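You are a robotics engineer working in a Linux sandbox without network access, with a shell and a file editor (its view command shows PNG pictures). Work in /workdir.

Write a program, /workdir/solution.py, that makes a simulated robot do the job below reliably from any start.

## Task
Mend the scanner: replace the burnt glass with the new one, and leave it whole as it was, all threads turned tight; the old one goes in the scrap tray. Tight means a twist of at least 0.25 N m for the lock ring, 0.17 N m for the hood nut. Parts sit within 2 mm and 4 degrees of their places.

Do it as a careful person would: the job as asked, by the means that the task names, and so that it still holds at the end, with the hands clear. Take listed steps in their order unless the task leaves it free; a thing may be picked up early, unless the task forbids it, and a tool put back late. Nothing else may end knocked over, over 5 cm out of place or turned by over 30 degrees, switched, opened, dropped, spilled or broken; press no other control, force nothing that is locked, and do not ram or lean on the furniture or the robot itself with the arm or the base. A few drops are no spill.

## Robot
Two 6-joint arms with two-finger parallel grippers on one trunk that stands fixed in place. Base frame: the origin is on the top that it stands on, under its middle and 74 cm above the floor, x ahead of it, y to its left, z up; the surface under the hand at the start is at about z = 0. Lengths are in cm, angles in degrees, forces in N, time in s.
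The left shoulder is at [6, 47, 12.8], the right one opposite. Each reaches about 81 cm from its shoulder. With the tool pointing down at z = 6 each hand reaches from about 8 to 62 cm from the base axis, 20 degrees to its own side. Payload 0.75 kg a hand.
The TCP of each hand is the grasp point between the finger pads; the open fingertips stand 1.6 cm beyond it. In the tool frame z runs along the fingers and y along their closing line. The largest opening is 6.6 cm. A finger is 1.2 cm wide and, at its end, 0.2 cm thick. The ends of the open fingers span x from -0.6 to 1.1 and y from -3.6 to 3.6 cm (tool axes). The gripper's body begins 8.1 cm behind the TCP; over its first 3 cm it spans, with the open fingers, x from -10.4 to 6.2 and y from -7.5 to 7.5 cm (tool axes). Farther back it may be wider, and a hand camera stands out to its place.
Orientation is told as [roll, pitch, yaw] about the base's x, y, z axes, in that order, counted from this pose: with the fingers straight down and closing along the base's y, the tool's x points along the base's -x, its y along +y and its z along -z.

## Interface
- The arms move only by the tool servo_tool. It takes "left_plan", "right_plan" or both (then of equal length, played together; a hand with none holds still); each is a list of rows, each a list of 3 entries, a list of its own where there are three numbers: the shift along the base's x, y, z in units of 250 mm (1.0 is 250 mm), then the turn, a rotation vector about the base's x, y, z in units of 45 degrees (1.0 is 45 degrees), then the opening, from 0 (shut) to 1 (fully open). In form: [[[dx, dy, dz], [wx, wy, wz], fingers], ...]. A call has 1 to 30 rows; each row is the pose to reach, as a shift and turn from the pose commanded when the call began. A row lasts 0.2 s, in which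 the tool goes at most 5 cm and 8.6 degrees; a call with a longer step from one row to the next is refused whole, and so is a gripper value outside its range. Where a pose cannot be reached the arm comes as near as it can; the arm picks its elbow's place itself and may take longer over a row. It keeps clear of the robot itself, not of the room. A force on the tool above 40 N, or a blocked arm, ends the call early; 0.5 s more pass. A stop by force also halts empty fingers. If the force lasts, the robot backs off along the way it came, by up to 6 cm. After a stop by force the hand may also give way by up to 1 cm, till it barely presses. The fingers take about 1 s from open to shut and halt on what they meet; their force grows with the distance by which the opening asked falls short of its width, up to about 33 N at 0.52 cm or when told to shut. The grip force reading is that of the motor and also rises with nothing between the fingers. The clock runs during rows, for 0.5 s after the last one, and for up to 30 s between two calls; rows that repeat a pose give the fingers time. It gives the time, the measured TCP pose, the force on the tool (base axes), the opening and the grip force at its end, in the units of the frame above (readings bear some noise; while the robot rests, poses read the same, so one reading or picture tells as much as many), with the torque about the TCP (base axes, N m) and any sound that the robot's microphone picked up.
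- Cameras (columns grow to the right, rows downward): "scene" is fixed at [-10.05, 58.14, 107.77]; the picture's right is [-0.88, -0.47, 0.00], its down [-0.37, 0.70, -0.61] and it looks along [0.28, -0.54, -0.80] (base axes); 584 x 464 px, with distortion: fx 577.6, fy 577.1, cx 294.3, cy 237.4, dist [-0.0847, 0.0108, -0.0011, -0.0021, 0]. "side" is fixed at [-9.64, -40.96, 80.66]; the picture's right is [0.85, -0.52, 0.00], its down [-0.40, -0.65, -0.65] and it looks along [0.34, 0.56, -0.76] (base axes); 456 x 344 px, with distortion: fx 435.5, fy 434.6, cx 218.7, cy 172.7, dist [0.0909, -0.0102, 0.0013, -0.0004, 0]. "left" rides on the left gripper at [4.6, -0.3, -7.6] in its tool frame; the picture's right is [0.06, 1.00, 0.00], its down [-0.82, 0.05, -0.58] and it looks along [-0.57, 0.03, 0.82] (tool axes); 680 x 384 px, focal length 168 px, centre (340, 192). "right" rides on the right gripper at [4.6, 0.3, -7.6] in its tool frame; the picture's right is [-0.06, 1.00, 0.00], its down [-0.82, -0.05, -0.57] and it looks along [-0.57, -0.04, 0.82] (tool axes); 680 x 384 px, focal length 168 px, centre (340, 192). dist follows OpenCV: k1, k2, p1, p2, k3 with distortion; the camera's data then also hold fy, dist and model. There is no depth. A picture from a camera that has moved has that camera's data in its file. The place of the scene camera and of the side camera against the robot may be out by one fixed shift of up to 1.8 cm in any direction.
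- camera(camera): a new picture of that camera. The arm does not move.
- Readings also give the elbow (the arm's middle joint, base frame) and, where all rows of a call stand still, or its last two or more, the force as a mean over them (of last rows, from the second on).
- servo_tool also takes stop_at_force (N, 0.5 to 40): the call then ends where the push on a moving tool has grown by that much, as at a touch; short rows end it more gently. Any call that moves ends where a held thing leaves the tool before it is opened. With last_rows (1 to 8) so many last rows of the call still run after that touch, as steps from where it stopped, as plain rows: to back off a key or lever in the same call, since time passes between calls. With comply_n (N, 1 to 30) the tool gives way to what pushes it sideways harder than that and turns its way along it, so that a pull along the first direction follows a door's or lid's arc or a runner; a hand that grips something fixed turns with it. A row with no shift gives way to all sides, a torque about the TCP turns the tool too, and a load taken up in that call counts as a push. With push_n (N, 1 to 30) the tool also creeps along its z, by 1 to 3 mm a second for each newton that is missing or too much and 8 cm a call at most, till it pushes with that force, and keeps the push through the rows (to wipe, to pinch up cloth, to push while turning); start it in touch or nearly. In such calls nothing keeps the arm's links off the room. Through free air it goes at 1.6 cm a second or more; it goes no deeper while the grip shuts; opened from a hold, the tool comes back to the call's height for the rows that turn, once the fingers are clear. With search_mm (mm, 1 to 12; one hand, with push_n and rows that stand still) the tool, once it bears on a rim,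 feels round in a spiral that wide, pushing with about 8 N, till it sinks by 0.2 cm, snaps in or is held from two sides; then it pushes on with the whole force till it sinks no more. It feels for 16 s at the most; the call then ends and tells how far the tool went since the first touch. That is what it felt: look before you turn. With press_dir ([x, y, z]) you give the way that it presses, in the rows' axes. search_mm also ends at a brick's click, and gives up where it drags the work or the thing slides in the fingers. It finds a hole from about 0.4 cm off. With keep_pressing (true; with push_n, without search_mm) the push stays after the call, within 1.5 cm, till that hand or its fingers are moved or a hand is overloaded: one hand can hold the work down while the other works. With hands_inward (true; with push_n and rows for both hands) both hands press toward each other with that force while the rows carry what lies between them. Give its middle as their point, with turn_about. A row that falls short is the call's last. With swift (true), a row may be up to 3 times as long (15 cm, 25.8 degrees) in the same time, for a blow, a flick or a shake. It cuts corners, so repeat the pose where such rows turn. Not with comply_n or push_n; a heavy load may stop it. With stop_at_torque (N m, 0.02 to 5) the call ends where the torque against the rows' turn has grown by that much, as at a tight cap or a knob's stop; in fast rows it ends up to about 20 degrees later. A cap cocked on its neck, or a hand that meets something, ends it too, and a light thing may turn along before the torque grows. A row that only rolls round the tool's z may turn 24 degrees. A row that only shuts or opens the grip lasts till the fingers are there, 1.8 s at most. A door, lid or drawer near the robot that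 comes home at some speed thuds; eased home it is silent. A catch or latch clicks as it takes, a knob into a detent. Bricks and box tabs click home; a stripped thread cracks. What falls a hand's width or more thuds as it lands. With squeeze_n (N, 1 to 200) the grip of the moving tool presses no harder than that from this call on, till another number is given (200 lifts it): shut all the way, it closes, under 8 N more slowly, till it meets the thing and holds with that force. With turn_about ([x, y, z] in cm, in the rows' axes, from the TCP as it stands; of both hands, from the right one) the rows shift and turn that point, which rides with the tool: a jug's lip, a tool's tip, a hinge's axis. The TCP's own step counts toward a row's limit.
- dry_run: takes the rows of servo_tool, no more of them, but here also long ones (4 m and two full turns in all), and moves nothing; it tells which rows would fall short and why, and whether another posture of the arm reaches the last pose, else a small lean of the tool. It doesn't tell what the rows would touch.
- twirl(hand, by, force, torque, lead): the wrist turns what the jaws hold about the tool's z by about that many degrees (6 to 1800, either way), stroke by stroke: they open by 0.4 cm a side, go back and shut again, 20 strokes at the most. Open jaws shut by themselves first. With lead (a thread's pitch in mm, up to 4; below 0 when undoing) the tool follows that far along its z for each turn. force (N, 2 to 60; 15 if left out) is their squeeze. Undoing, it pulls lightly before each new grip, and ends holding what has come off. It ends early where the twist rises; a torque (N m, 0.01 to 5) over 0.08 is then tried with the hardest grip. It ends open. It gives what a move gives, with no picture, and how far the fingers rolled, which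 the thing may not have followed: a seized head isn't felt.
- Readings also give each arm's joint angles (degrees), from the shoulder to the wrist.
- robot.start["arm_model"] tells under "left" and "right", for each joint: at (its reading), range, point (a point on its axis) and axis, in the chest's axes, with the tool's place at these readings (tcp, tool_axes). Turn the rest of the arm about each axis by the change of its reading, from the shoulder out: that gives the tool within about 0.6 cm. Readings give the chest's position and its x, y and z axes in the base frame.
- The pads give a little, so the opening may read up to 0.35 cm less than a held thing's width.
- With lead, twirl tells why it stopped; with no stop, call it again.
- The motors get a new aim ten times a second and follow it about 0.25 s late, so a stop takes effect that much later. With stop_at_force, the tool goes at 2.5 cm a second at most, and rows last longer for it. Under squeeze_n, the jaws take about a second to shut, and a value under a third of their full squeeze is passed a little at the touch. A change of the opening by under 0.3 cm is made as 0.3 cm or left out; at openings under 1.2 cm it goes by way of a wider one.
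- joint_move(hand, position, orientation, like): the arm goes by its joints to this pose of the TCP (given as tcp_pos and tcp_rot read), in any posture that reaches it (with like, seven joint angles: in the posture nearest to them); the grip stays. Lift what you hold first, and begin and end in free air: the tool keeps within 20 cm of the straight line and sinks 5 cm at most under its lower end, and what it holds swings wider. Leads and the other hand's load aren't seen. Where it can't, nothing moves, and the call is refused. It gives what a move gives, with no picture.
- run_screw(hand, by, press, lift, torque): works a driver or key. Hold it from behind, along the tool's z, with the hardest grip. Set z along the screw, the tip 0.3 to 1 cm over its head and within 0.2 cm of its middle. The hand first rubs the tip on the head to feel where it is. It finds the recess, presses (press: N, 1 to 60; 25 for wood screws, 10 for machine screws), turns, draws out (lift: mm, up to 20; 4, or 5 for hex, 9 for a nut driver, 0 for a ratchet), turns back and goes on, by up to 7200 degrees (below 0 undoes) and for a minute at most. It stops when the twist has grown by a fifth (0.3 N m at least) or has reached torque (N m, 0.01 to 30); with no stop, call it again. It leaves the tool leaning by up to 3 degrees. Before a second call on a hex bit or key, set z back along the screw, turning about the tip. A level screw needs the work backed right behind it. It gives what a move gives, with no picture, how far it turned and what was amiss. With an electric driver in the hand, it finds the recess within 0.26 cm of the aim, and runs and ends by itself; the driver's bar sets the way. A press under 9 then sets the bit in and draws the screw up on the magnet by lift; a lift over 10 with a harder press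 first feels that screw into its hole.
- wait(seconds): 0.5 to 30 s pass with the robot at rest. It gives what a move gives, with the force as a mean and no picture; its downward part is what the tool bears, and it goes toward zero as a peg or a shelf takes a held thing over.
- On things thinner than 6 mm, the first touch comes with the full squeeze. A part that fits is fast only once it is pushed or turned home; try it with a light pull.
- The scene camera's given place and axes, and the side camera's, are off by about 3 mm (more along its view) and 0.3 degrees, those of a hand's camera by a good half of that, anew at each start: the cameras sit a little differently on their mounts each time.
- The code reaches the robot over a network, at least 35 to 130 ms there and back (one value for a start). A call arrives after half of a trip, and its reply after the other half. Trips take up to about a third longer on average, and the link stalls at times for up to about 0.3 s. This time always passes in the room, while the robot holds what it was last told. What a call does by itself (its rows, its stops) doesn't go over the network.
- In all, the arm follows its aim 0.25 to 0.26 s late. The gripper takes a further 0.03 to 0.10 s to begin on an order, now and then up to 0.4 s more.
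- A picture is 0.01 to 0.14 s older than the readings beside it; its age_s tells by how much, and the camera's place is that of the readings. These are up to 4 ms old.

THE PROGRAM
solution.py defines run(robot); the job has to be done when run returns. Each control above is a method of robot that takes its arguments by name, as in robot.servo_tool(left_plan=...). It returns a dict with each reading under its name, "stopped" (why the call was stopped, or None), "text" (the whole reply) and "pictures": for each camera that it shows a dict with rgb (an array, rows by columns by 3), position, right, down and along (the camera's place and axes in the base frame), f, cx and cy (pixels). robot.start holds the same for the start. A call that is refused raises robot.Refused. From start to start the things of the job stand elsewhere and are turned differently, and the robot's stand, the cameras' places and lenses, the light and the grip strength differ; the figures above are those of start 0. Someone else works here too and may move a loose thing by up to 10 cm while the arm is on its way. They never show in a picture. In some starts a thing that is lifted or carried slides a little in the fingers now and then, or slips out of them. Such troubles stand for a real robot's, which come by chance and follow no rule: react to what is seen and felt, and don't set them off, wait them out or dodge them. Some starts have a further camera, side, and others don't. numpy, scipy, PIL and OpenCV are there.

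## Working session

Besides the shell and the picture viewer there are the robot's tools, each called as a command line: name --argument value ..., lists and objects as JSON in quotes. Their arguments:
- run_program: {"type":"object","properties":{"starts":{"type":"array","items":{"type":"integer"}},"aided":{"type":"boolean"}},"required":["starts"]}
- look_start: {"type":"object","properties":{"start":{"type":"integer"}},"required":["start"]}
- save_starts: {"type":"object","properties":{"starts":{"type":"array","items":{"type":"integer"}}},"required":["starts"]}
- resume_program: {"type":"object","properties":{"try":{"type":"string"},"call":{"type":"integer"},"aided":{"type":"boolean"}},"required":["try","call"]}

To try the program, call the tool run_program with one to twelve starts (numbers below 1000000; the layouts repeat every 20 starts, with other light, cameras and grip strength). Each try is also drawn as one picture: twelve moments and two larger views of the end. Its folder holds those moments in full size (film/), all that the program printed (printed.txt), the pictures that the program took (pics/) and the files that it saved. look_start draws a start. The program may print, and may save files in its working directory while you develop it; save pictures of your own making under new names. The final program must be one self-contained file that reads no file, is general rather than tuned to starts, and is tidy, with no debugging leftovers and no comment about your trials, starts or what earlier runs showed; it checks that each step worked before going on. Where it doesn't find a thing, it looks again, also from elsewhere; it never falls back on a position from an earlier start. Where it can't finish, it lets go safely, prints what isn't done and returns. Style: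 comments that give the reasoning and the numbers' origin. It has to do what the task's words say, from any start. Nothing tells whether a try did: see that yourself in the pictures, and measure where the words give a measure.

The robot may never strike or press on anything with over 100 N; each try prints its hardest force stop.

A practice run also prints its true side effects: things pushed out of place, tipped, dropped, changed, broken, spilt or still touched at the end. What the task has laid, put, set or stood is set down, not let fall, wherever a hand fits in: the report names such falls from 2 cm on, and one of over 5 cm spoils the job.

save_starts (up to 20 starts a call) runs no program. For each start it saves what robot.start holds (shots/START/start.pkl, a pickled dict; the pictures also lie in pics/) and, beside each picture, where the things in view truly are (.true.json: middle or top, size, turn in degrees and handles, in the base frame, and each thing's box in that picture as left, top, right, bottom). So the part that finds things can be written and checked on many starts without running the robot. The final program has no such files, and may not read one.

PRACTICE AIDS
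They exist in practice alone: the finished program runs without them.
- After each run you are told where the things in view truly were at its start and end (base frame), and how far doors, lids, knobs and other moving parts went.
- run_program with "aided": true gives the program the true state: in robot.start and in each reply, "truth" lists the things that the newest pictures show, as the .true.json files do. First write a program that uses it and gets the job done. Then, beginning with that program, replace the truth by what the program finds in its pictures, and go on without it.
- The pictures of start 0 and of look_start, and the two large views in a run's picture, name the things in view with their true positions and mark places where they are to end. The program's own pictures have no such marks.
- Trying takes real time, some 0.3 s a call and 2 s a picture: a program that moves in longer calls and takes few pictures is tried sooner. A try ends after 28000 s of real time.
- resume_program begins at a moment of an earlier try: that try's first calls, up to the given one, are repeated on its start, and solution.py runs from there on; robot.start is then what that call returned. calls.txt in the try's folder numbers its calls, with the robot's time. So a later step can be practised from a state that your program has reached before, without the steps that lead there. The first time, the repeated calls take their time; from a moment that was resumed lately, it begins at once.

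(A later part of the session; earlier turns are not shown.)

```bash
cd /workdir && cat src/c_arm.py src/d_survey.py
```

```text
# ---------------------------------------------------------------------------------------- The arms

class Arm:
    """One arm.  It keeps its command in joint angles and makes up for the joints' friction."""

    # A moving joint trails its command by about this much (the low ends of measured values,
    # since too much would overshoot).
    FRICTION = np.array([0.22, 0.6, 0.33, 0.1, 0.08, 0.3])
    ROLL = 160.0                              # the wrist rolls 175 degrees each way
    EASY = [10.0, 70.0, 0.0, 100.0]           # the middle four joints, with the arm half out and the tool down
    BENT = 30.0                               # the elbow is straight at a reading of 11 degrees

    def __init__(self, robot, side, survey):
        self.robot, self.side, self.survey = robot, side, survey
        start = robot.start
        self.chain = Chain(start["arm_model"][side], np.array(start["chest position"]), start["chest axes"])
        self.roll_sense = np.sign(self.chain.axes[5, 2])
        self.mount = None                     # the camera's pose in the tool frame
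        self.opening = start[side + "_gripper_width"]
        self.load = np.zeros(6)               # the share of the command that friction is holding back
        self.note(start)
        self.unlock_elbow()
        # Rows count from the command, which is not told: it points straight down, at a round heading.
        command = self.chain.inverse(self.read_tcp, facing(round(yaw_of(self.read_axes) / 5) * 5), self.q)
        self.command = self.q if command is None else command
        self.sag = self.command - self.q

    def unlock_elbow(self):
        """A stretched arm has fallen short of its command.  Draw it in, to a command that is known."""
        for draw in (7, 11, 15):
            if self.q[2] < self.BENT:
                goal = self.read_tcp + spin(self.bearing(self.read_tcp)) @ [-draw, 0, 2]
                like = np.insert(np.r_[self.q[0], self.EASY, self.q[5]], 2, 0.0)
                with suppress(self.robot.Refused):
                    self.note(self.robot.joint_move(hand=self.side, position=list(goal), orientation=[0, 0, 0],
                                                    like=list(like)))

    def note(self, reply):
        """Keep this arm's readings from a reply."""
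        def get(name):
            return np.array(reply[f"{self.side}_{name}"])

        self.read_tcp = get("tcp_pos")
        self.read_axes = Rotation.from_euler("xyz", get("tcp_rot"), degrees=True).as_matrix() @ DOWN
        self.force, self.torque = get("wrist_force"), get("wrist_torque")
        self.width = float(get("gripper_width"))
        q = get("joint angles")[Chain.REAL]
        # The pose is read more finely than the joint angles.
        fine = self.chain.inverse(self.read_tcp, self.read_axes, q)
        self.q = q if fine is None else fine

    def pose(self):
        """True TCP and tool axes, as far as the pictures have told."""
        return self.chain.forward(self.q + self.survey.offsets(self.side))[:2]

    def camera(self, errors):
        """The hand camera's place and axes, given the errors of the joints and of its own turn."""
        tcp, axes, _ = self.chain.forward(self.q + errors[:6])
        tips, turned = tcp + TIP * axes[:, 2], axes @ rot(errors[6:])   # the fingertips fix its place
        return tips + turned @ (self.mount[0] - TIP * UP), turned @ self.mount[1]

    def look(self):
        """A view from the hand camera.  The first one also finds how that is mounted."""
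        picture = self.robot.camera(camera=self.side)["pictures"][self.side]
        if self.mount is None:
            self.mount = camera_mount(picture, self.side, self.width)
        if self.mount is None:
            raise Trouble(f"the {self.side} camera does not show its fingers")
        view = View(picture, *self.camera(self.survey.errors(self.side)))
        view.hidden = finger_mask(picture, self.mount, self.width)
        return view

    def rows(self, commands, openings):
        """Joint commands as a plan for servo_tool, whose units are 25 cm and 45 degrees."""
        tcp, axes, _ = self.chain.forward(self.command)
        rows, before = [], np.zeros(3)
        for command, opening in zip(commands, openings):
            to, to_axes, _ = self.chain.forward(command)
            turn = rotvec(to_axes @ axes.T)
            if length(turn - before) > 180:   # count on past half a turn
                turn *= 1 - 360 / length(turn)
            rows.append([list((to - tcp) / 25), list(turn / 45), min(opening / FULL_OPEN, 1.0)])
            before = turn
        return {self.side + "_plan": rows}

    def send(self, commands, openings=None, **options):
        """Play joint commands, one a row.  Tells whether a stop that was asked for ended them."""
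        openings = openings or [self.opening] * len(commands)
        for first in range(0, len(commands), 30):
            batch = slice(first, first + 30)
            reply = self.robot.servo_tool(**self.rows(commands[batch], openings[batch]), **options)
            self.note(reply)
            self.opening = openings[batch][-1]
            stopped = reply["stopped"]
            # Sag, friction and a tight thread together hold a joint back by well under 15 degrees.
            if not stopped and ("out of reach" in reply["text"] or np.abs(commands[batch][-1] - self.q).max() > 15):
                stopped = f"the {self.side} arm falls short of its aim"
            if stopped:                       # the robot's command then stands where the arm is
                self.command, self.load = self.q + self.sag, np.zeros(6)
                if "stop_at_torque" in options and "torque" in stopped:
                    return True
                raise Trouble(stopped)
            for command in commands[batch]:
                self.load = np.clip(self.load + command - self.command, -self.FRICTION, self.FRICTION)
                self.command = np.array(command)
        return False

    def follow(self, path, opening=None, free=True):
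        """Go through joint angles (as read), leading each joint by its friction.

        In free air, what is left of the gap to the command is the arm's sag.  The longer
        the way, the more that tells."""
        commands, load = [], self.load
        before = self.q if free else self.command - self.sag - load
        travel = np.abs(path[-1] - before)[:5].max()
        for q in path:
            moving = np.abs(q - before) > 0.02
            load = np.where(moving, np.sign(q - before) * self.FRICTION, load)
            before = np.where(moving, q, before)
            commands.append(q + self.sag + load)
        self.send(commands + commands[-1:], opening and [opening] * (len(commands) + 1))
        if free:
            self.sag += min(0.6 + 0.02 * travel, 1.0) * (self.command - self.q - self.load - self.sag)

    def bearing(self, point):
        return heading_of(point - self.chain.shoulder)

    def roll_for(self, tcp, axes):
        """How far the tool is turned against the arm's own heading, counter-clockwise from above."""
        return wrap(yaw_of(axes) - self.bearing(tcp))

    def joints_for(self, tcp, axes):
        """Joint angles (as read) that truly give a pose, or None."""
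        near = np.r_[self.chain.at[0], self.EASY, self.chain.at[5]]
        near[0] += (self.bearing(tcp) - self.bearing(self.chain.tcp)) * np.sign(self.chain.axes[0, 2])
        near[5] += (self.roll_for(tcp, axes) - self.roll_for(self.chain.tcp, self.chain.tool)) * self.roll_sense
        q = self.chain.inverse(tcp, axes, near)
        return None if q is None else q - self.survey.offsets(self.side)

    def reaches(self, tcp, axes):
        """Whether a pose leaves all joints some room, with the elbow bent, and the wrist bent downwards."""
        q = self.joints_for(tcp, axes)
        return self.chain.permits(q, 5.0) and q[2] > self.BENT and q[4] > 20 and abs(q[3]) < 80

    def polar(self, point):
        """Bearing, distance from the shoulder's axis, and height."""
        return np.array([self.bearing(point), length((point - self.chain.shoulder)[:2]), point[2]])

    def unpolar(self, bearing, radius, height):
        return np.r_[self.chain.shoulder[:2], height] + spin(bearing) @ [radius, 0, 0]

    def line(self, start, end, speed):
        """Poses along an arc round the shoulder that starts and ends gently.  The wrist rolls evenly.

        In its middle it goes `speed` cm or 6.5 degrees a row, which is 1.5 times its mean
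        and leaves a margin to the 8.6 degrees that a row may turn."""
        (now, now_axes), (tcp, axes) = start, end
        first, change = self.polar(now), self.polar(tcp) - self.polar(now)
        turn = change[0] + self.roll_for(tcp, axes) - self.roll_for(now, now_axes)
        lean = rotvec((spin(turn) @ now_axes).T @ axes)
        way = length(change * [np.radians(first[1] + max(change[1], 0)), 1, 1])
        count = int(np.ceil(1.5 * max(way / speed, (abs(turn) + length(lean)) / 6.5, 0.6)))
        times = np.arange(1, count + 1) / count
        return [(self.unpolar(*first + t * change), spin(t * turn) @ now_axes @ rot(t * lean))
                for t in times ** 2 * (3 - 2 * times)]

    def path(self, poses):
        """Joint angles for poses in a row, or None if a joint would meet its end or the wrist would flip over."""
        path = [self.joints_for(*pose) for pose in poses]
        if all(self.chain.permits(q, 1.0) for q in path) and np.abs(np.diff([self.q, *path], axis=0)).max() < 30:
            return path
        return None

    def move(self, tcp, axes, opening=None, speed=3.5, free=True):
        path = self.path(self.line(self.pose(), (tcp, axes), speed))
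        if path is None:
            raise Trouble(f"the {self.side} arm cannot follow its way")
        self.follow(path, opening, free)

    def miss(self, point, axes, tip):
        """How far a point of the tool (`tip`) and its axes are from their aim, and the joints' effect on both."""
        tcp, now_axes, jacobian = self.chain.forward(self.q + self.survey.offsets(self.side))
        lever = now_axes @ tip
        jacobian[:3] += np.radians(np.cross(jacobian[3:].T, lever)).T
        return np.r_[point - tcp - lever, rotvec(axes @ now_axes.T)], jacobian

    def settle(self, point, axes, tip=(0.0, 0.0, 0.0), within=0.07, height=0.25):
        """Bring a point of the tool to a place, with the tool's axes within a degree.

        The big joints stick and then jump by a millimetre, so the last correction is left
        to the wrist, at the price of a slight lean."""
        scale, stress = 1 / np.array([within, within, height, 1.0, 1.0, 0.8]), np.array([5, 5, 1, 1, 1, 1])
        for _ in range(5):
            error, jacobian = self.miss(point, axes, tip)
            error *= scale
            if np.abs(error).max() < 1:
                return
            for joints in ([3, 4, 5], [0, 3, 4, 5], [1, 2, 3, 4, 5], [0, 1, 2, 3, 4, 5]):
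                effect = jacobian[:, joints] * scale[:, None]
                step = np.zeros(6)
                step[joints] = np.linalg.lstsq(effect * stress[:, None], error * stress, rcond=None)[0]
                if np.abs(error - effect @ step[joints]).max() < 0.8:
                    break
            self.follow([self.q + step * k for k in np.linspace(0, 1, 2 + int(np.abs(step).max() / 2))[1:]])

    def lower(self, point, axes, tip):
        """Lower a point of the tool in small steps until it is at a place, or rests on something (then True).

        The big joints keep their direction, and so their friction; the wrist alone steers."""
        aim, lag, calm, steered = self.command - self.sag - self.load, 0.0, None, False
        error, jacobian = self.miss(point, axes, tip)
        most = np.array([0.25, 0.25, 1.0])                        # of steering in one step: x, y and yaw
        while (gap := -error[2]) > 0.15:
            steered = length(error[:2]) > 0.12 and not steered    # far off the line: steer first
            step = 0.0 if steered else 0.3
            aim = aim + self.rise(-step)
            aim[3:] += 0.8 * np.linalg.solve(jacobian[[0, 1, 5], 3:], np.clip(error[[0, 1, 5]], -most, most))
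            self.follow([aim], free=False)
            error, jacobian = self.miss(point, axes, tip)
            sunk = gap + error[2]
            lag += step - sunk
            calm = calm or max(self.force[2], 2.0)                # the force that friction alone shows
            # The arm is a spring of some 25 N a centimetre, so this lag is a push of about 10 N.
            if step and (lag > 0.38 and sunk < 0.13 or self.force[2] > calm + 6):
                return True
        return False

    def grip(self, opening, **options):
        """Take all push out of the command (friction keeps the arm where it is), then work the fingers."""
        self.send([self.q + self.sag] * 3, [self.opening, self.opening, opening], **options)
        self.load = np.zeros(6)

    def rise(self, height):
        """The change of the joints that lifts the tool by a little."""
        jacobian = self.chain.forward(self.q + self.survey.offsets(self.side))[2]
        return np.linalg.solve(jacobian, [0, 0, height, 0, 0, 0])

    @property
    def roll(self):
        return self.q[5] * self.roll_sense

    def stroke(self, angle, rise=0.0, pace=23.0, **options):
        """Roll the wrist by `pace` degrees a row, counter-clockwise from above for a positive angle, while rising."""
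        change = self.rise(rise)
        change[5] += angle * self.roll_sense

        def rows(pace):
            return [self.command + change * share for share in np.linspace(0, 1, 2 + int(abs(angle) / pace))[1:]]

        try:
            return self.send(rows(pace), **options)
        except self.robot.Refused:            # only a pure roll may go faster than 8.6 degrees a row
            return self.send(rows(8.0), **options)


class Survey:
    """A Kalman filter for the scanner's place and the errors of the joint readings.

    The scanner is screwed to the table and its black top is a sharp rectangle.  Each
    picture of it tells where the hand truly is; a fixed offset in each joint carries
    that over to other poses."""

    # Spread of the six offsets and of the camera's turn.  The data sheet gives 2 to 6 degrees at the fingertips.
    ARM = [1.0, 1.0, 1.0, 2.5, 2.5, 2.0, 0.2, 0.2, 0.2]
    DRIFT = np.array([0.03, 0.03, 0.03, 0.06, 0.06, 0.06, 0, 0, 0])   # play in the gears, from picture to picture

    def __init__(self):
        self.state = np.zeros(21)             # the scanner's x, y and yaw; the left arm; the right arm
        self.cov = np.diag(np.array([1.2, 1.2, 3.0] + 2 * self.ARM) ** 2)

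    @staticmethod
    def span(side):
        return slice(3, 12) if side == "left" else slice(12, 21)

    def errors(self, side):
        return self.state[self.span(side)]

    def offsets(self, side):
        return self.errors(side)[:6]

    @property
    def axes(self):
        return spin(self.state[2])

    def place(self, points):
        """Points of the scanner's frame in the base frame."""
        return np.asarray(points, float) @ self.axes.T + [*self.state[:2], 0.0]

    def aim(self, view, arm, state):
        """Set a view's camera pose, in the scanner's frame, for a state."""
        position, axes = arm.camera(state[self.span(arm.side)])
        back = spin(-state[2])
        view.position, view.axes = back @ (position - [*state[:2], 0.0]), back @ axes

    @staticmethod
    def plate_edges(view, solids):
        """The stretches of the top's four edges that a view (in the scanner's frame) shows."""
        hidden = view.hidden.copy()
        for solid in solids:
            view.cover(hidden, solid)
        hidden = cv2.dilate(hidden, np.ones((7, 7), np.uint8)).astype(np.float32)
        hidden[:4] = hidden[-4:] = hidden[:, :4] = hidden[:, -4:] = 1
        corners = box(PLATE_X, PLATE_Y, PLATE_Z)
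        for a, b in zip(corners, np.roll(corners, -1, 0)):
            tangent = (b - a) / length(b - a)
            points = a + np.arange(0.3, length(b - a) - 0.29, 0.2)[:, None] * tangent
            beyond = (view.position - a) @ np.cross(tangent, UP)
            if beyond > 0:                    # seen from outside, the black ends at the plate's lower edge
                points = points - PLATE_THICK * UP
            points = points[sample(hidden, view.project(points))[:, 0] == 0]
            if len(points) >= 8:
                yield points, -tangent

    def absorb(self, view, arm, state, points, targets, normals, noise):
        """The state, its covariance and the misfits once points have been seen on lines in a view."""
        def misfit(guess):
            self.aim(view, arm, guess)
            return ((targets - view.project(points)) * normals).sum(1)

        spread, units = noise, np.eye(len(state))
        for _ in range(4):
            error, slope = misfit(state), np.zeros((len(points), len(state)))
            for k in [0, 1, 2, *range(len(state))[self.span(arm.side)]]:
                slope[:, k] = (error - misfit(state + 1e-3 * units[k])) / 1e-3
            gain = self.cov @ slope.T @ np.linalg.inv(slope @ self.cov @ slope.T + np.diag(spread ** 2))
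            state = self.state + gain @ (error + slope @ (state - self.state))
            error = misfit(state)
            spread = noise * np.sqrt(1 + (error / noise / 2) ** 4)       # a false edge loses its say
        cov = self.cov - gain @ slope @ self.cov
        return state, (cov + cov.T) / 2, error

    def update(self, view, arm, solids, rough=None):
        """Correct the state from a hand's view, in which `solids` hide some of the plate.

        `rough` is the scanner's foot and axes as that view suggests, for a first picture.
        Gives the number of edges that agreed; the view gets its corrected pose."""
        span, state, agreed = self.span(arm.side), self.state, 0
        self.cov[span, span] += np.diag(self.DRIFT ** 2)
        solids = [(solid - self.place([0, 0, 0])) @ self.axes for solid in solids]
        if rough:                             # its corners are good to 3 pixels
            corners = np.repeat(box(PLATE_X, PLATE_Y, PLATE_Z), 2, 0)
            targets = view.project(corners @ rough[1].T + rough[0])
            state = self.absorb(view, arm, state, corners, targets, np.tile(np.eye(2), (4, 1)), np.full(8, 3.0))[0]
        for reach in (9, 4, 2) if rough else (5, 2):
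            self.aim(view, arm, state)
            seen = []
            for points, tangent in self.plate_edges(view, solids):
                pixels, normals = view.outward(points, tangent)
                edge = straight_edge(view, pixels, normals, reach)
                for end, offset in zip((0, -1), edge[0] if edge else ()):
                    # Blur makes the black look 0.2 pixels larger.  A long edge is good to 0.3 pixels.
                    seen.append((points[end], pixels[end] + (offset - 0.2) * normals[end], normals[end],
                                 np.hypot(0.3, 0.8 / np.sqrt(edge[1]))))
            if not seen:
                agreed = 0
                break
            points, targets, normals, noise = map(np.array, zip(*seen))
            state, cov, error = self.absorb(view, arm, state, points, targets, normals, noise)
            agreed = int((np.abs(error) < 2.5 * noise).reshape(-1, 2).all(1).sum())
        if agreed >= (3 if rough else 2):
            self.state, self.cov = state, cov
        view.position, view.axes = arm.camera(self.errors(arm.side))
        return agreed
```

```bash
cd /workdir && cat src/e_parts.py src/f_room.py
```

```text
# ---------------------------------------------------------------------------------------- The parts' shapes

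def rim(radius, z, y=0.0):
    return circle([0.0, y, z], radius, int(16 + 20 * radius))


def round_hull(points, flat, spacing):
    """Evenly spaced points round the convex outline that some points have when flattened, and its normals."""
    order = cv2.convexHull(flat.astype(np.float32), returnPoints=False)[:, 0]
    order = np.r_[order, order[0]]
    edges = np.diff(flat[order], axis=0)
    run = np.r_[0, np.cumsum(np.linalg.norm(edges, axis=1))]
    at = np.arange(0, run[-1], min(spacing, run[-1] / 24))
    edges = edges[np.searchsorted(run, at, "right") - 1]
    return (np.stack([np.interp(at, run, values) for values in points[order].T], 1),
            np.c_[edges[:, 1], -edges[:, 0]] / np.linalg.norm(edges, axis=1)[:, None])


def hull_rim(points, spacing=0.3):
    return round_hull(points, points[:, :2], spacing)[0]


def depth_outside(pixels, others):
    """How far pixels lie outside of the convex outline of others (below 0: inside)."""
    hull = cv2.convexHull(others.astype(np.float32))[:, 0]
    edges = np.roll(hull, -1, 0) - hull
    normals = np.c_[edges[:, 1], -edges[:, 0]] / (np.linalg.norm(edges, axis=1)[:, None] + 1e-9)
    return (pixels @ normals.T - (hull * normals).sum(1)).max(1)


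class Shape:
    """A part in its own frame, whose origin is the middle of its foot.

    It is made of convex bodies and has a bore, all given by their rims from the top down.
    The bore's wall shows its colour to some depth.  The fingers take the part by its waist, a height."""

    def __init__(self, colour, bodies, bore, depth, waist):
        self.colour, self.bodies, self.waist = colour, [np.vstack(rims) for rims in bodies], waist
        self.bores = [[edge for edge in rims if abs(edge[0, 2] - rims[0][0, 2]) <= depth]
                      for rims in (bore, bore[::-1])]                           # from above and from below
        self.points = np.vstack(self.bodies)
        self.height = self.points[:, 2].max()
        self.radius = self.points[self.points[:, 2] == self.height, 0].max()    # at its top, where it is gripped
        self.girth = self.points[:, 0].max()                                    # of its widest round body
        self.reach = np.linalg.norm(self.points[:, :2], axis=1).max()           # with the ears of a flange
        self.centre = self.points[:, 2].mean() * UP

    def bottom(self, axes):
        """The height of its lowest point over its foot."""
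        return (self.points @ axes[2]).min()

    def bore(self, view, foot, axes):
        """The rims of the bore that count in a view, the nearest first."""
        return self.bores[0 if (view.position - foot) @ axes[:, 2] > self.waist else 1]

    def contour(self, view, foot, axes):
        """Points on the outline that a view shows, 4 pixels apart, and its normals in the picture."""
        def flat(points):
            return view.project(points @ axes.T + foot)

        found = []
        for body in self.bodies:
            points, normals = round_hull(body, flat(body), 4.0)
            seen = np.min([depth_outside(flat(points), flat(other)) for other in self.bodies], 0) > -0.1
            found.append((points[seen], normals[seen]))
        # Of the bore only the nearest narrow rim is sharp, where one sees past it and through the others.
        bore = self.bore(view, foot, axes)
        for edge in sorted(bore, key=lambda edge: edge[0, 0])[:1]:
            points, normals = round_hull(edge, flat(edge), 4.0)
            seen = np.max([depth_outside(flat(points), flat(other)) for other in bore], 0) < 0.1
            found.append((points[seen], -normals[seen]))
        return [np.vstack(arrays) for arrays in zip(*found)]

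    def draw(self, view, foot, axes):
        """A mask of the pixels that have the part's colour."""
        mask, hole = np.zeros_like(view.hidden), np.full_like(view.hidden, any(self.bores))
        for body in self.bodies:
            view.cover(mask, body @ axes.T + foot)
        for edge in self.bore(view, foot, axes):
            hole &= view.cover(np.zeros_like(mask), edge @ axes.T + foot)
        return mask & ~hole

    def shift_in(self, view, foot, axes, reach):
        """The shift in pixels, up to reach, that lays the part's picture on its colour best, and how well.

        The score is the share of that colour in the part's picture, less its share in a halo round it."""
        mask, colour = self.draw(view, foot, axes), view.paint(self.colour)
        halo = cv2.dilate(mask, np.ones((11, 11), np.uint8)) & ~mask
        free = view.hidden == 0
        if (mask * free).sum() < 30:
            return np.zeros(2), 0.0
        x, y, w, h = cv2.boundingRect(halo)
        windows = [np.pad(np.float32(image), reach)[y:y + h + 2 * reach, x:x + w + 2 * reach]
                   for image in (colour * free, free)]

        def share(area):
            pattern = np.float32(area[y:y + h, x:x + w])
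            coloured, seen = (cv2.matchTemplate(window, pattern, cv2.TM_CCORR) for window in windows)
            return coloured / (seen + 0.1 * area.sum())

        _, best, _, where = cv2.minMaxLoc(share(mask) - share(halo))
        return np.array(where) - reach, best

    def overlap(self, view, foot, axes):
        """How well the part's picture and its colour agree in a view: their common area over their joint area."""
        mask, free = self.draw(view, foot, axes), view.hidden == 0
        colour = view.paint(self.colour) * cv2.dilate(mask, np.ones((21, 21), np.uint8)) * free
        return float((colour * mask).sum() / (np.maximum(colour, mask * free).sum() + 10))

    def edges(self, view, foot, axes, reach):
        """Points of the outline, where a view shows them, their normals, and how far each is to be trusted."""
        points, normals = self.contour(view, foot, axes)
        pixels, colour = view.project(points @ axes.T + foot), view.paint(self.colour)
        if reach > 5:                         # too far to follow edges: shift the whole picture
            return points, pixels + self.shift_in(view, foot, axes, reach)[0], normals, np.ones(len(points))
        free = sample(np.float32(cv2.dilate(view.hidden, np.ones((5, 5), np.uint8))), pixels, outside=1)[:, 0] == 0
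        if not free.any():
            return points[free], pixels[free], normals[free], np.zeros(0)
        points, pixels, normals = points[free], pixels[free], normals[free]
        # The outline is a step of 25 grey levels or more, with the part's colour inside and not outside.
        offsets, inner, outer = profiles(view.rgb, pixels, normals, reach + 1)
        step = np.linalg.norm(outer - inner, axis=2)
        inside = profiles(colour, pixels - normals, normals, reach + 1)[1][..., 0]
        outside = profiles(colour, pixels + normals, normals, reach + 1)[2][..., 0]
        score = np.minimum(step / 25, 1) * inside * (1.25 - outside) * np.exp(-0.5 * (offsets / reach) ** 2)
        offset, _ = peaks(offsets, step, offsets[score.argmax(1)])
        return points, pixels + offset[:, None] * normals, normals, np.minimum(score.max(1) / 0.6, 1)

    def fit(self, view, foot, axes, spread, search, frame=np.eye(3)):
        """Fit the pose to the outline in a view.  Gives foot, axes and a score for outline and colour, from 0 to 1.

        `spread` tells how far the guess may be off: three shifts of the waist and three turns
        about it, along the axes of `frame`.  In the picture it may be `search` pixels off."""
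        waist, spread = foot + self.waist * axes[:, 2], np.array(spread, float)

        def pose(change):
            turned = rot(frame @ change[3:]) @ axes
            return waist + frame @ change[:3] - self.waist * turned[:, 2], turned

        def misfit(change):
            at, turned = pose(change)
            return ((targets - view.project(points @ turned.T + at)) * normals).sum(1)

        change = np.zeros(6)
        for reach in (search, 5, 3, 2, 1.5):
            points, targets, normals, trust = self.edges(view, *pose(change), reach)
            if len(trust) < 12:
                return foot, axes, 0.0
            for k in range(5):
                error = misfit(change)
                slope = np.stack([(error - misfit(change + 1e-3 * unit)) / 1e-3 for unit in np.eye(6)], 1)
                agree = 1 / (1 + (error / (0.3 * reach)) ** 2) if k and reach <= 5 else 1.0
                # Neighbouring points err together, so each counts as good to 1.5 pixels only.
                weight = trust ** 2 * agree / 1.5 ** 2
                change += np.linalg.solve(slope.T @ (slope * weight[:, None]) + np.diag(spread ** -2),
                                          slope.T @ (error * weight) - change / spread ** 2)
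        return *pose(change), float(np.mean(trust * (np.abs(error) < 1.0)) + self.overlap(view, *pose(change))) / 2

    def identify(self, views, middle):
        """Score, foot and axes of the pose that fits some views best, for a part that lies anyhow near a place."""
        def heat(view):
            size = view.focal[0] * self.girth / length(middle - view.position)
            blurred = cv2.GaussianBlur(view.paint(self.colour) * (view.hidden == 0), (0, 0), size)
            return sample(blurred, view.project(grid), outside=0)

        def rough(axes):
            return -sum(self.shift_in(view, middle - axes @ self.centre, axes, 12)[1] for view in views)

        def refined(axes):
            # The cameras' places disagree by some millimetres, so the views are fitted one by one, and averaged.
            foot = middle - axes @ self.centre
            for slack in (10.0, 4.0, 0.5):
                feet, turns, scores = zip(*(self.fit(view, foot, axes, [0.5] * 3 + [slack] * 3, 12) for view in views))
                foot, axes = np.mean(feet, 0), Rotation.from_matrix(turns).mean().as_matrix()
            return np.mean(scores), foot, axes

        # Its middle is where, within 3 cm, all views show the most of its colour.
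        grid = middle + np.stack(np.meshgrid(*[np.arange(-3, 3.1, 0.25)] * 3), -1).reshape(25, -1, 3)
        middle = grid.reshape(-1, 3)[sum(map(heat, views)).argmax()]
        rolls = range(0, 180, 15) if self.reach > 1.5 * self.girth else [0]
        turns = [spin(yaw) @ rot([0, tilt, 0]) @ spin(roll) for tilt in range(0, 181, 30)
                 for yaw in range(0, 360 if tilt % 180 else 1, 30) for roll in rolls[::3 if tilt % 180 else 1]]
        # Top and foot have much the same outline, so each good guess is also tried end for end.
        return max((refined(axes @ rot([0, flip, 0])) for axes in sorted(turns, key=rough)[:3] for flip in (0, 180)),
                   key=lambda fit: fit[0])


# Radii and heights were fitted to outlines in hand-camera pictures.
NUT = Shape("brass", [[rim(1.155, 2.8), rim(1.14, 1.8)], [rim(0.55, 1.8), rim(0.55, 0.0)]],
            bore=[rim(0.29, 2.8), rim(0.29, 0.0)], depth=0.0, waist=2.3)
GLASS = Shape("brass", [[rim(1.77, 1.5), rim(1.74, 0.0)]],
              bore=[rim(1.31, z) for z in (1.5, 1.0, 0.5, 0.0)], depth=0.6, waist=0.75)
BURNT = Shape("brass", [GLASS.bodies], bore=[], depth=0.0, waist=0.75)          # its pane is as brown as brass
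SEAL = Shape("red", [[rim(2.06, 1.0), rim(2.06, 0.0)]],
             bore=[rim(1.28, 1.0), rim(1.28, 0.7), rim(1.82, 0.0)], depth=1.0, waist=0.5)
RING = Shape("blue", [[rim(2.6, 2.5), rim(2.65, 0.0)]],
             bore=[rim(1.42, 2.5), rim(1.42, 2.1), rim(2.27, 0.0)], depth=2.5, waist=1.25)
FLANGE = [hull_rim(np.vstack([rim(3.64, z), rim(1.21, z, STUD_Y), rim(1.21, z, -STUD_Y)])) for z in (0.0, 0.4)]
HOOD = Shape("silver", [FLANGE, [rim(3.2, 0.4), rim(3.25, 3.8), rim(2.1, 5.2)], [rim(2.1, 5.2), rim(2.03, 6.4)]],
             bore=[rim(1.75, 6.4), rim(1.75, 5.2), rim(3.0, 0.0)], depth=1.5, waist=5.8)


# ---------------------------------------------------------------------------------------- The room

GRID = 0.25                                   # the table within the arms' reach is mapped in squares of this size
TABLE = np.stack(np.meshgrid(np.arange(-12, 72, GRID), np.arange(-52, 52, GRID), indexing="ij"), -1)


def plane(view, colour, z):
    """A colour's map over the table, were it all at one height."""
    return sample(colour, view.project(np.dstack([TABLE, np.full(TABLE.shape[:2], z)])), outside=0)[..., 0]


def match(view, probes, yaws=(0,), z=0.0, near=None, where=True):
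    """Score, foot and axes of the pose at which a pattern of coloured points fits a view best.

    A probe is a colour, a weight (below 0 where that colour must not be) and points.
    Of places that fit about as well, the one `near` the last known is taken."""
    rows, columns = TABLE.shape[:2]
    score, pad = np.zeros((len(yaws), rows, columns), np.float32), int(30 / GRID)
    for colour, weight, points in probes:
        seen = view.paint(colour) * (view.hidden == 0)
        for height in set(points[:, 2]):
            level = np.pad(plane(view, seen, z + height), pad) * np.float32(weight / len(points))
            for layer, yaw in zip(score, yaws):
                for i, j, _ in np.round(points[points[:, 2] == height] @ spin(yaw).T / GRID).astype(int) + pad:
                    layer += level[i:i + rows, j:j + columns]
    far = 0.0 if near is None else 0.015 * np.linalg.norm(TABLE - near[:2], axis=2)
    score = np.where(where, score, -1.0)
    k, i, j = np.unravel_index((score - far).argmax(), score.shape)
    return float(score[k, i, j]), np.r_[TABLE[i, j], z], spin(yaws[k])


def border(x, y, z):
    return hull_rim(box(x, y, z), 1.5)


def on_leaflet(across, up):
    """Points in the plane of the leaflet's face, which is 42 wide, and whose top is 26.5 high and 14.7 back."""
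    return np.array([[z * 14.7 / 26.5, y, max(z, 0.0)] for y in across for z in up])


def blob_for(shape):
    """Probes for a part's colour however it lies.  It fills half of its disc then, which is weighted up."""
    middle = [0, 0, shape.height / 2]
    disc = np.vstack([circle(middle, share * shape.girth, count) for share, count in ((0.3, 6), (0.6, 12), (0.9, 18))])
    return [(shape.colour, 1.8, disc), (shape.colour, -1.8, circle(middle, shape.reach + 1.3))]


# Each pattern has points just inside of a thing's outline, and about a centimetre outside of it.
GLASS_PROBES = [("brass", 1.0, circle([0, 0, 1.5], 1.54)), ("brass", -1.0, circle([0, 0, 1.5], 2.57))]
SCANNER_PROBES = [("brass", 0.5, np.vstack([circle([0, y, 9.4], 0.75, 8) for y in (-STUD_Y, STUD_Y)])),
                  ("black", 0.5, border(PLATE_X - 0.5, PLATE_Y - 0.5, PLATE_Z)),
                  ("black", -0.5, border(PLATE_X + 1.0, PLATE_Y + 1.0, PLATE_Z))]
TRAY_PROBES = [("red", 1.0, np.vstack([border(6.1, 4.6, 2.6), border(3.5, 2.0, 0.4)])),
               ("red", -1.0, border(7.6, 6.1, 2.6))]
ALONG, RUNGS = np.arange(-20, 21, 4), np.arange(0.7, 26, 5)
LEAFLET_PROBES = [("paper", 1.0, np.vstack([on_leaflet(ALONG, RUNGS), on_leaflet(ALONG, [0.7]),
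                                            on_leaflet([-20.3, 20.3], RUNGS)])),
                  ("paper", -0.7, np.vstack([on_leaflet(ALONG, [-1.5, 27.5]), on_leaflet([-22, 22], RUNGS)])),
                  ("table", 0.3, on_leaflet(ALONG, [-2.0]))]


def column(*rings):
    """A convex body from rings (x, y, z, radius)."""
    return np.vstack([circle(ring[:3], ring[3], 12) for ring in rings])


class Thing:
    """Something in the room: convex bodies in its own frame, and its pose (None until it is found)."""

    def __init__(self, name, bodies, probes=None, yaws=(0,), sure=0.75, foot=None):
        self.name, self.bodies = name, bodies
        self.probes, self.yaws, self.sure = probes, yaws, sure   # how to look for it, and the score of a good match
        self.planes = [np.unique(ConvexHull(body[::1 + len(body) // 40]).equations.round(3), axis=0) for body in bodies]
        self.foot, self.axes, self.lost = foot, np.eye(3), foot is None

    def solids(self):
        return [body @ self.axes.T + self.foot for body in self.bodies]

    def top(self):
        return np.vstack(self.solids())[:, 2].max()

    def distance(self, points):
        """No more than the distance of each point from the thing."""
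        local = (points - self.foot) @ self.axes
        return np.min([(local @ planes[:, :3].T + planes[:, 3]).max(-1) for planes in self.planes], 0)


class Part(Thing):
    """A part of the scanner, and how it is handled.

    seat     where its foot comes to rest (on a thread: at its start), in the scanner's frame
    gates    the heights of what it has to pass on the way there
    grip     the TCP's height over its foot
    opening  and squeeze are those of the fingers
    tight    the height of its foot at the end of its thread, if it has one
    twist    the torque that the task asks for there"""

    def __init__(self, name, shape, seat, gates, grip, opening, squeeze, tight=None, twist=0.0, mounted=True):
        super().__init__(name, shape.bodies, GLASS_PROBES if shape is GLASS else None, sure=0.55)
        self.shape, self.seat, self.gates = shape, np.array(seat, float), gates
        self.grip, self.opening, self.squeeze = grip, opening, squeeze
        self.wide = min(opening + 1.0, FULL_OPEN)                        # an opening that takes it from any side
        self.tight, self.twist = tight, twist
        self.mounted, self.lost = mounted, not mounted
        self.place = self.seat * [1, 1, 0] + (tight or seat[2]) * UP     # its foot while it is mounted
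        self.dropped = False                  # whether it may lie anyhow
        self.decoys = []                      # places where something else had its colour
        self.grasp = None                     # the tool's heading against it and its lean, if it is not round

    def middle(self):
        return self.foot + self.axes @ self.shape.centre

    def waist(self):
        return self.foot + self.shape.waist * self.axes[:, 2]


class Room:
    """What stands on the table, and where there is room.  Sizes were measured in pictures."""

    def __init__(self, robot, survey):
        self.robot, self.survey = robot, survey
        self.scanner = Thing("scanner", [np.vstack([box(4.6, 10.4, 0), box(4.6, 8.8, PLATE_Z)])],
                             SCANNER_PROBES, range(-90, 90, 5))
        self.posts = Thing("barrel and studs", [column((0, 0, 6, 2.3), (0, 0, 7.8, 2.3))]
                           + [column((0, y, 6, 0.3), (0, y, 7.5, 0.3)) for y in (-STUD_Y, STUD_Y)])
        self.tray = Thing("scrap tray", [np.vstack([box(6.5, 5.0, 0), box(6.5, 5.0, 2.6)])],
                          TRAY_PROBES, range(-90, 90, 6))
        self.leaflet = Thing("leaflet", [np.vstack([on_leaflet([-21, 21], [0, 26.5]), box(9.7, 21, 0) + [9.7, 0, 0]])],
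                             LEAFLET_PROBES, range(-44, 45, 2))
        # The robot's own mast leans back from its foot; each arm stands on a plate.
        bodies = [column((0, 0, 0, 5), (0, 0, 10, 5)), column((-1, 0, 10, 2.5), (-10, 0, 45, 2.5))]
        for side in ("left", "right"):
            x, y, _ = robot.start["arm_model"][side]["point"][1]
            bodies += [column((x, y, 0, 11.5), (x, y, 2, 11.5)), column((x, y, 0, 7), (x, y, 16, 6))]
        self.body = Thing("robot", bodies, foot=np.zeros(3))
        # The scanner is screwed down 40 cm from the wall behind it and 65 cm from the one to its right.
        self.walls = Thing("walls", [np.vstack([box(20, 150, z) + [60, 0, 0] for z in (-20, 150)]),
                                     np.vstack([box(150, 20, z) - [0, 85, 0] for z in (-20, 150)])])
        self.parts = []
        self.green = np.zeros(TABLE.shape[:2], bool)      # where the bare table has been seen

    def things(self, *but):
        """All whose place is known.  What is mounted follows the survey."""
        if self.scanner.foot is not None:
            self.scanner.foot = self.posts.foot = self.walls.foot = self.survey.place([0, 0, 0])
            self.scanner.axes = self.posts.axes = self.survey.axes
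            for part in self.parts:
                if part.mounted:
                    part.foot, part.axes = self.survey.place(part.place), self.survey.axes
        things = self.scanner, self.posts, self.tray, self.leaflet, self.body, self.walls, *self.parts
        return [thing for thing in things if thing.foot is not None and thing not in but]

    def clearance(self, points, *but):
        """The least distance of each set of points from all things."""
        return np.min([thing.distance(points).min(-1) for thing in self.things(*but)], 0)

    def bed(self, part, foot):
        """What a part lies on or in.  The fingers have to come close to that."""
        if self.on_seat(part, foot):
            return [self.scanner, self.posts] + [other for other in self.parts if other.mounted]
        return [self.scanner] if self.over_scanner(foot) else [self.tray] if self.in_tray(foot) else []

    def floor(self, point):
        """The height of what is under a point: the scanner's top, the tray's floor or the table."""
        return PLATE_Z if self.over_scanner(point, 0.5) and point[2] > 4 else 0.4 if self.in_tray(point) else 0.0

    def on_scanner(self):
        """All solids that stand on the scanner's top."""
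        return [solid for thing in self.things() if self.over_scanner(thing.foot)
                for solid in thing.solids() if solid[:, 2].min() > 1]

    def over_scanner(self, point, margin=0.0):
        off = np.abs((point - self.survey.place([0, 0, 0])) @ self.survey.axes)
        return bool((off[:2] - margin < [PLATE_X, PLATE_Y]).all())

    def in_tray(self, point):
        return bool((np.abs((point - self.tray.foot) @ self.tray.axes) < [6.0, 4.5, 2.5]).all())

    def on_seat(self, part, foot):
        return length((foot - self.survey.place(part.seat))[:2]) < 0.8 and foot[2] > PLATE_Z - 0.5

    def on_thread(self, part):
        """Whether a part is on its thread or may be, having fallen onto it."""
        upright = part.foot[2] < part.seat[2] + 0.3 and tilt_of(part.axes) < 6
        return part.mounted or upright and self.on_seat(part, part.foot)

    def fixed_views(self):
        for camera in ("scene", "side"):
            if camera in self.robot.start["pictures"]:
                yield View(self.robot.camera(camera=camera)["pictures"][camera])

    def note_table(self, view):
        self.green |= plane(view, view.paint("table"), 0.0) > 0.5

    @staticmethod
    def without(view, others):
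        """A copy of a view in which some things count as hidden, with a margin for their doubtful places."""
        masked, mask = copy(view), np.zeros_like(view.hidden)
        for solid in [solid for other in others for solid in other.solids()]:
            view.cover(mask, solid)
        masked.hidden = cv2.dilate(mask, np.ones((9, 9), np.uint8)) | view.hidden
        return masked

    def doubles(self, part):
        """The things that have a part's colour.  The leaflet shows them all."""
        alike = {SEAL: [self.tray], HOOD: [self.body]}.get(part.shape, [])
        return [self.leaflet, *alike] + [other for other in self.things(part)
                                         if other in self.parts and other.shape.colour == part.shape.colour]

    def spot(self, thing, view):
        """Score, foot and axes of a thing's best match in a view, away from all else that is known."""
        if thing in self.parts and thing.dropped:
            return self.spot_fallen(thing, view)
        others = () if thing in (self.scanner, self.leaflet) else self.things(thing, self.body, self.walls)
        return match(self.without(view, others), thing.probes, thing.yaws, near=thing.foot)

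    def spot_fallen(self, part, view):
        """The same for a part that may lie anyhow, on the scanner or within 7 cm of where the table shows."""
        fresh = cv2.distanceTransform(np.uint8(~self.green), cv2.DIST_L2, 3) * GRID < 7
        for decoy in part.decoys:
            fresh &= np.linalg.norm(TABLE - decoy[:2], axis=2) > 3
        off = np.abs((TABLE - self.survey.state[:2]) @ self.survey.axes[:2, :2])
        aloft = (off < [PLATE_X + 0.5, PLATE_Y + 0.5]).all(2)
        view = self.without(view, self.doubles(part))
        found = [match(view, blob_for(part.shape), z=PLATE_Z + 0.5, near=part.foot, where=fresh & aloft)]
        # What shows against the scanner's top lies on it, not behind it.
        view.cover(view.hidden, self.survey.place(box(PLATE_X, PLATE_Y, PLATE_Z)))
        found.append(match(view, blob_for(part.shape), near=part.foot, where=fresh & ~aloft))
        return max(found, key=lambda found: found[0])

    def accept(self, thing, foot, axes):
        """Take a match for a thing's pose."""
        if thing is self.scanner:
            self.survey.state[:3] = *foot[:2], yaw_of(axes)
        elif thing in self.parts:             # a patch of colour does not tell how it is turned
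            axes = spin(yaw_of(thing.axes))
        elif thing.foot is not None:          # all things look the same half a turn on
            axes = spin(yaw_of(thing.axes) + wrap(yaw_of(axes) - yaw_of(thing.axes), 180))
        thing.foot, thing.axes, thing.lost = foot, axes, False

    def free_places(self, part):
        """Feet of the places, 1.5 cm apart, where the table was seen bare under and round a part."""
        bare = cv2.distanceTransform(self.green.astype(np.uint8), cv2.DIST_L2, 3) * GRID
        feet = TABLE[::6, ::6][bare[::6, ::6] > min(part.shape.reach, 4.0) + 1.0]
        return np.c_[feet, np.zeros(len(feet))]
```

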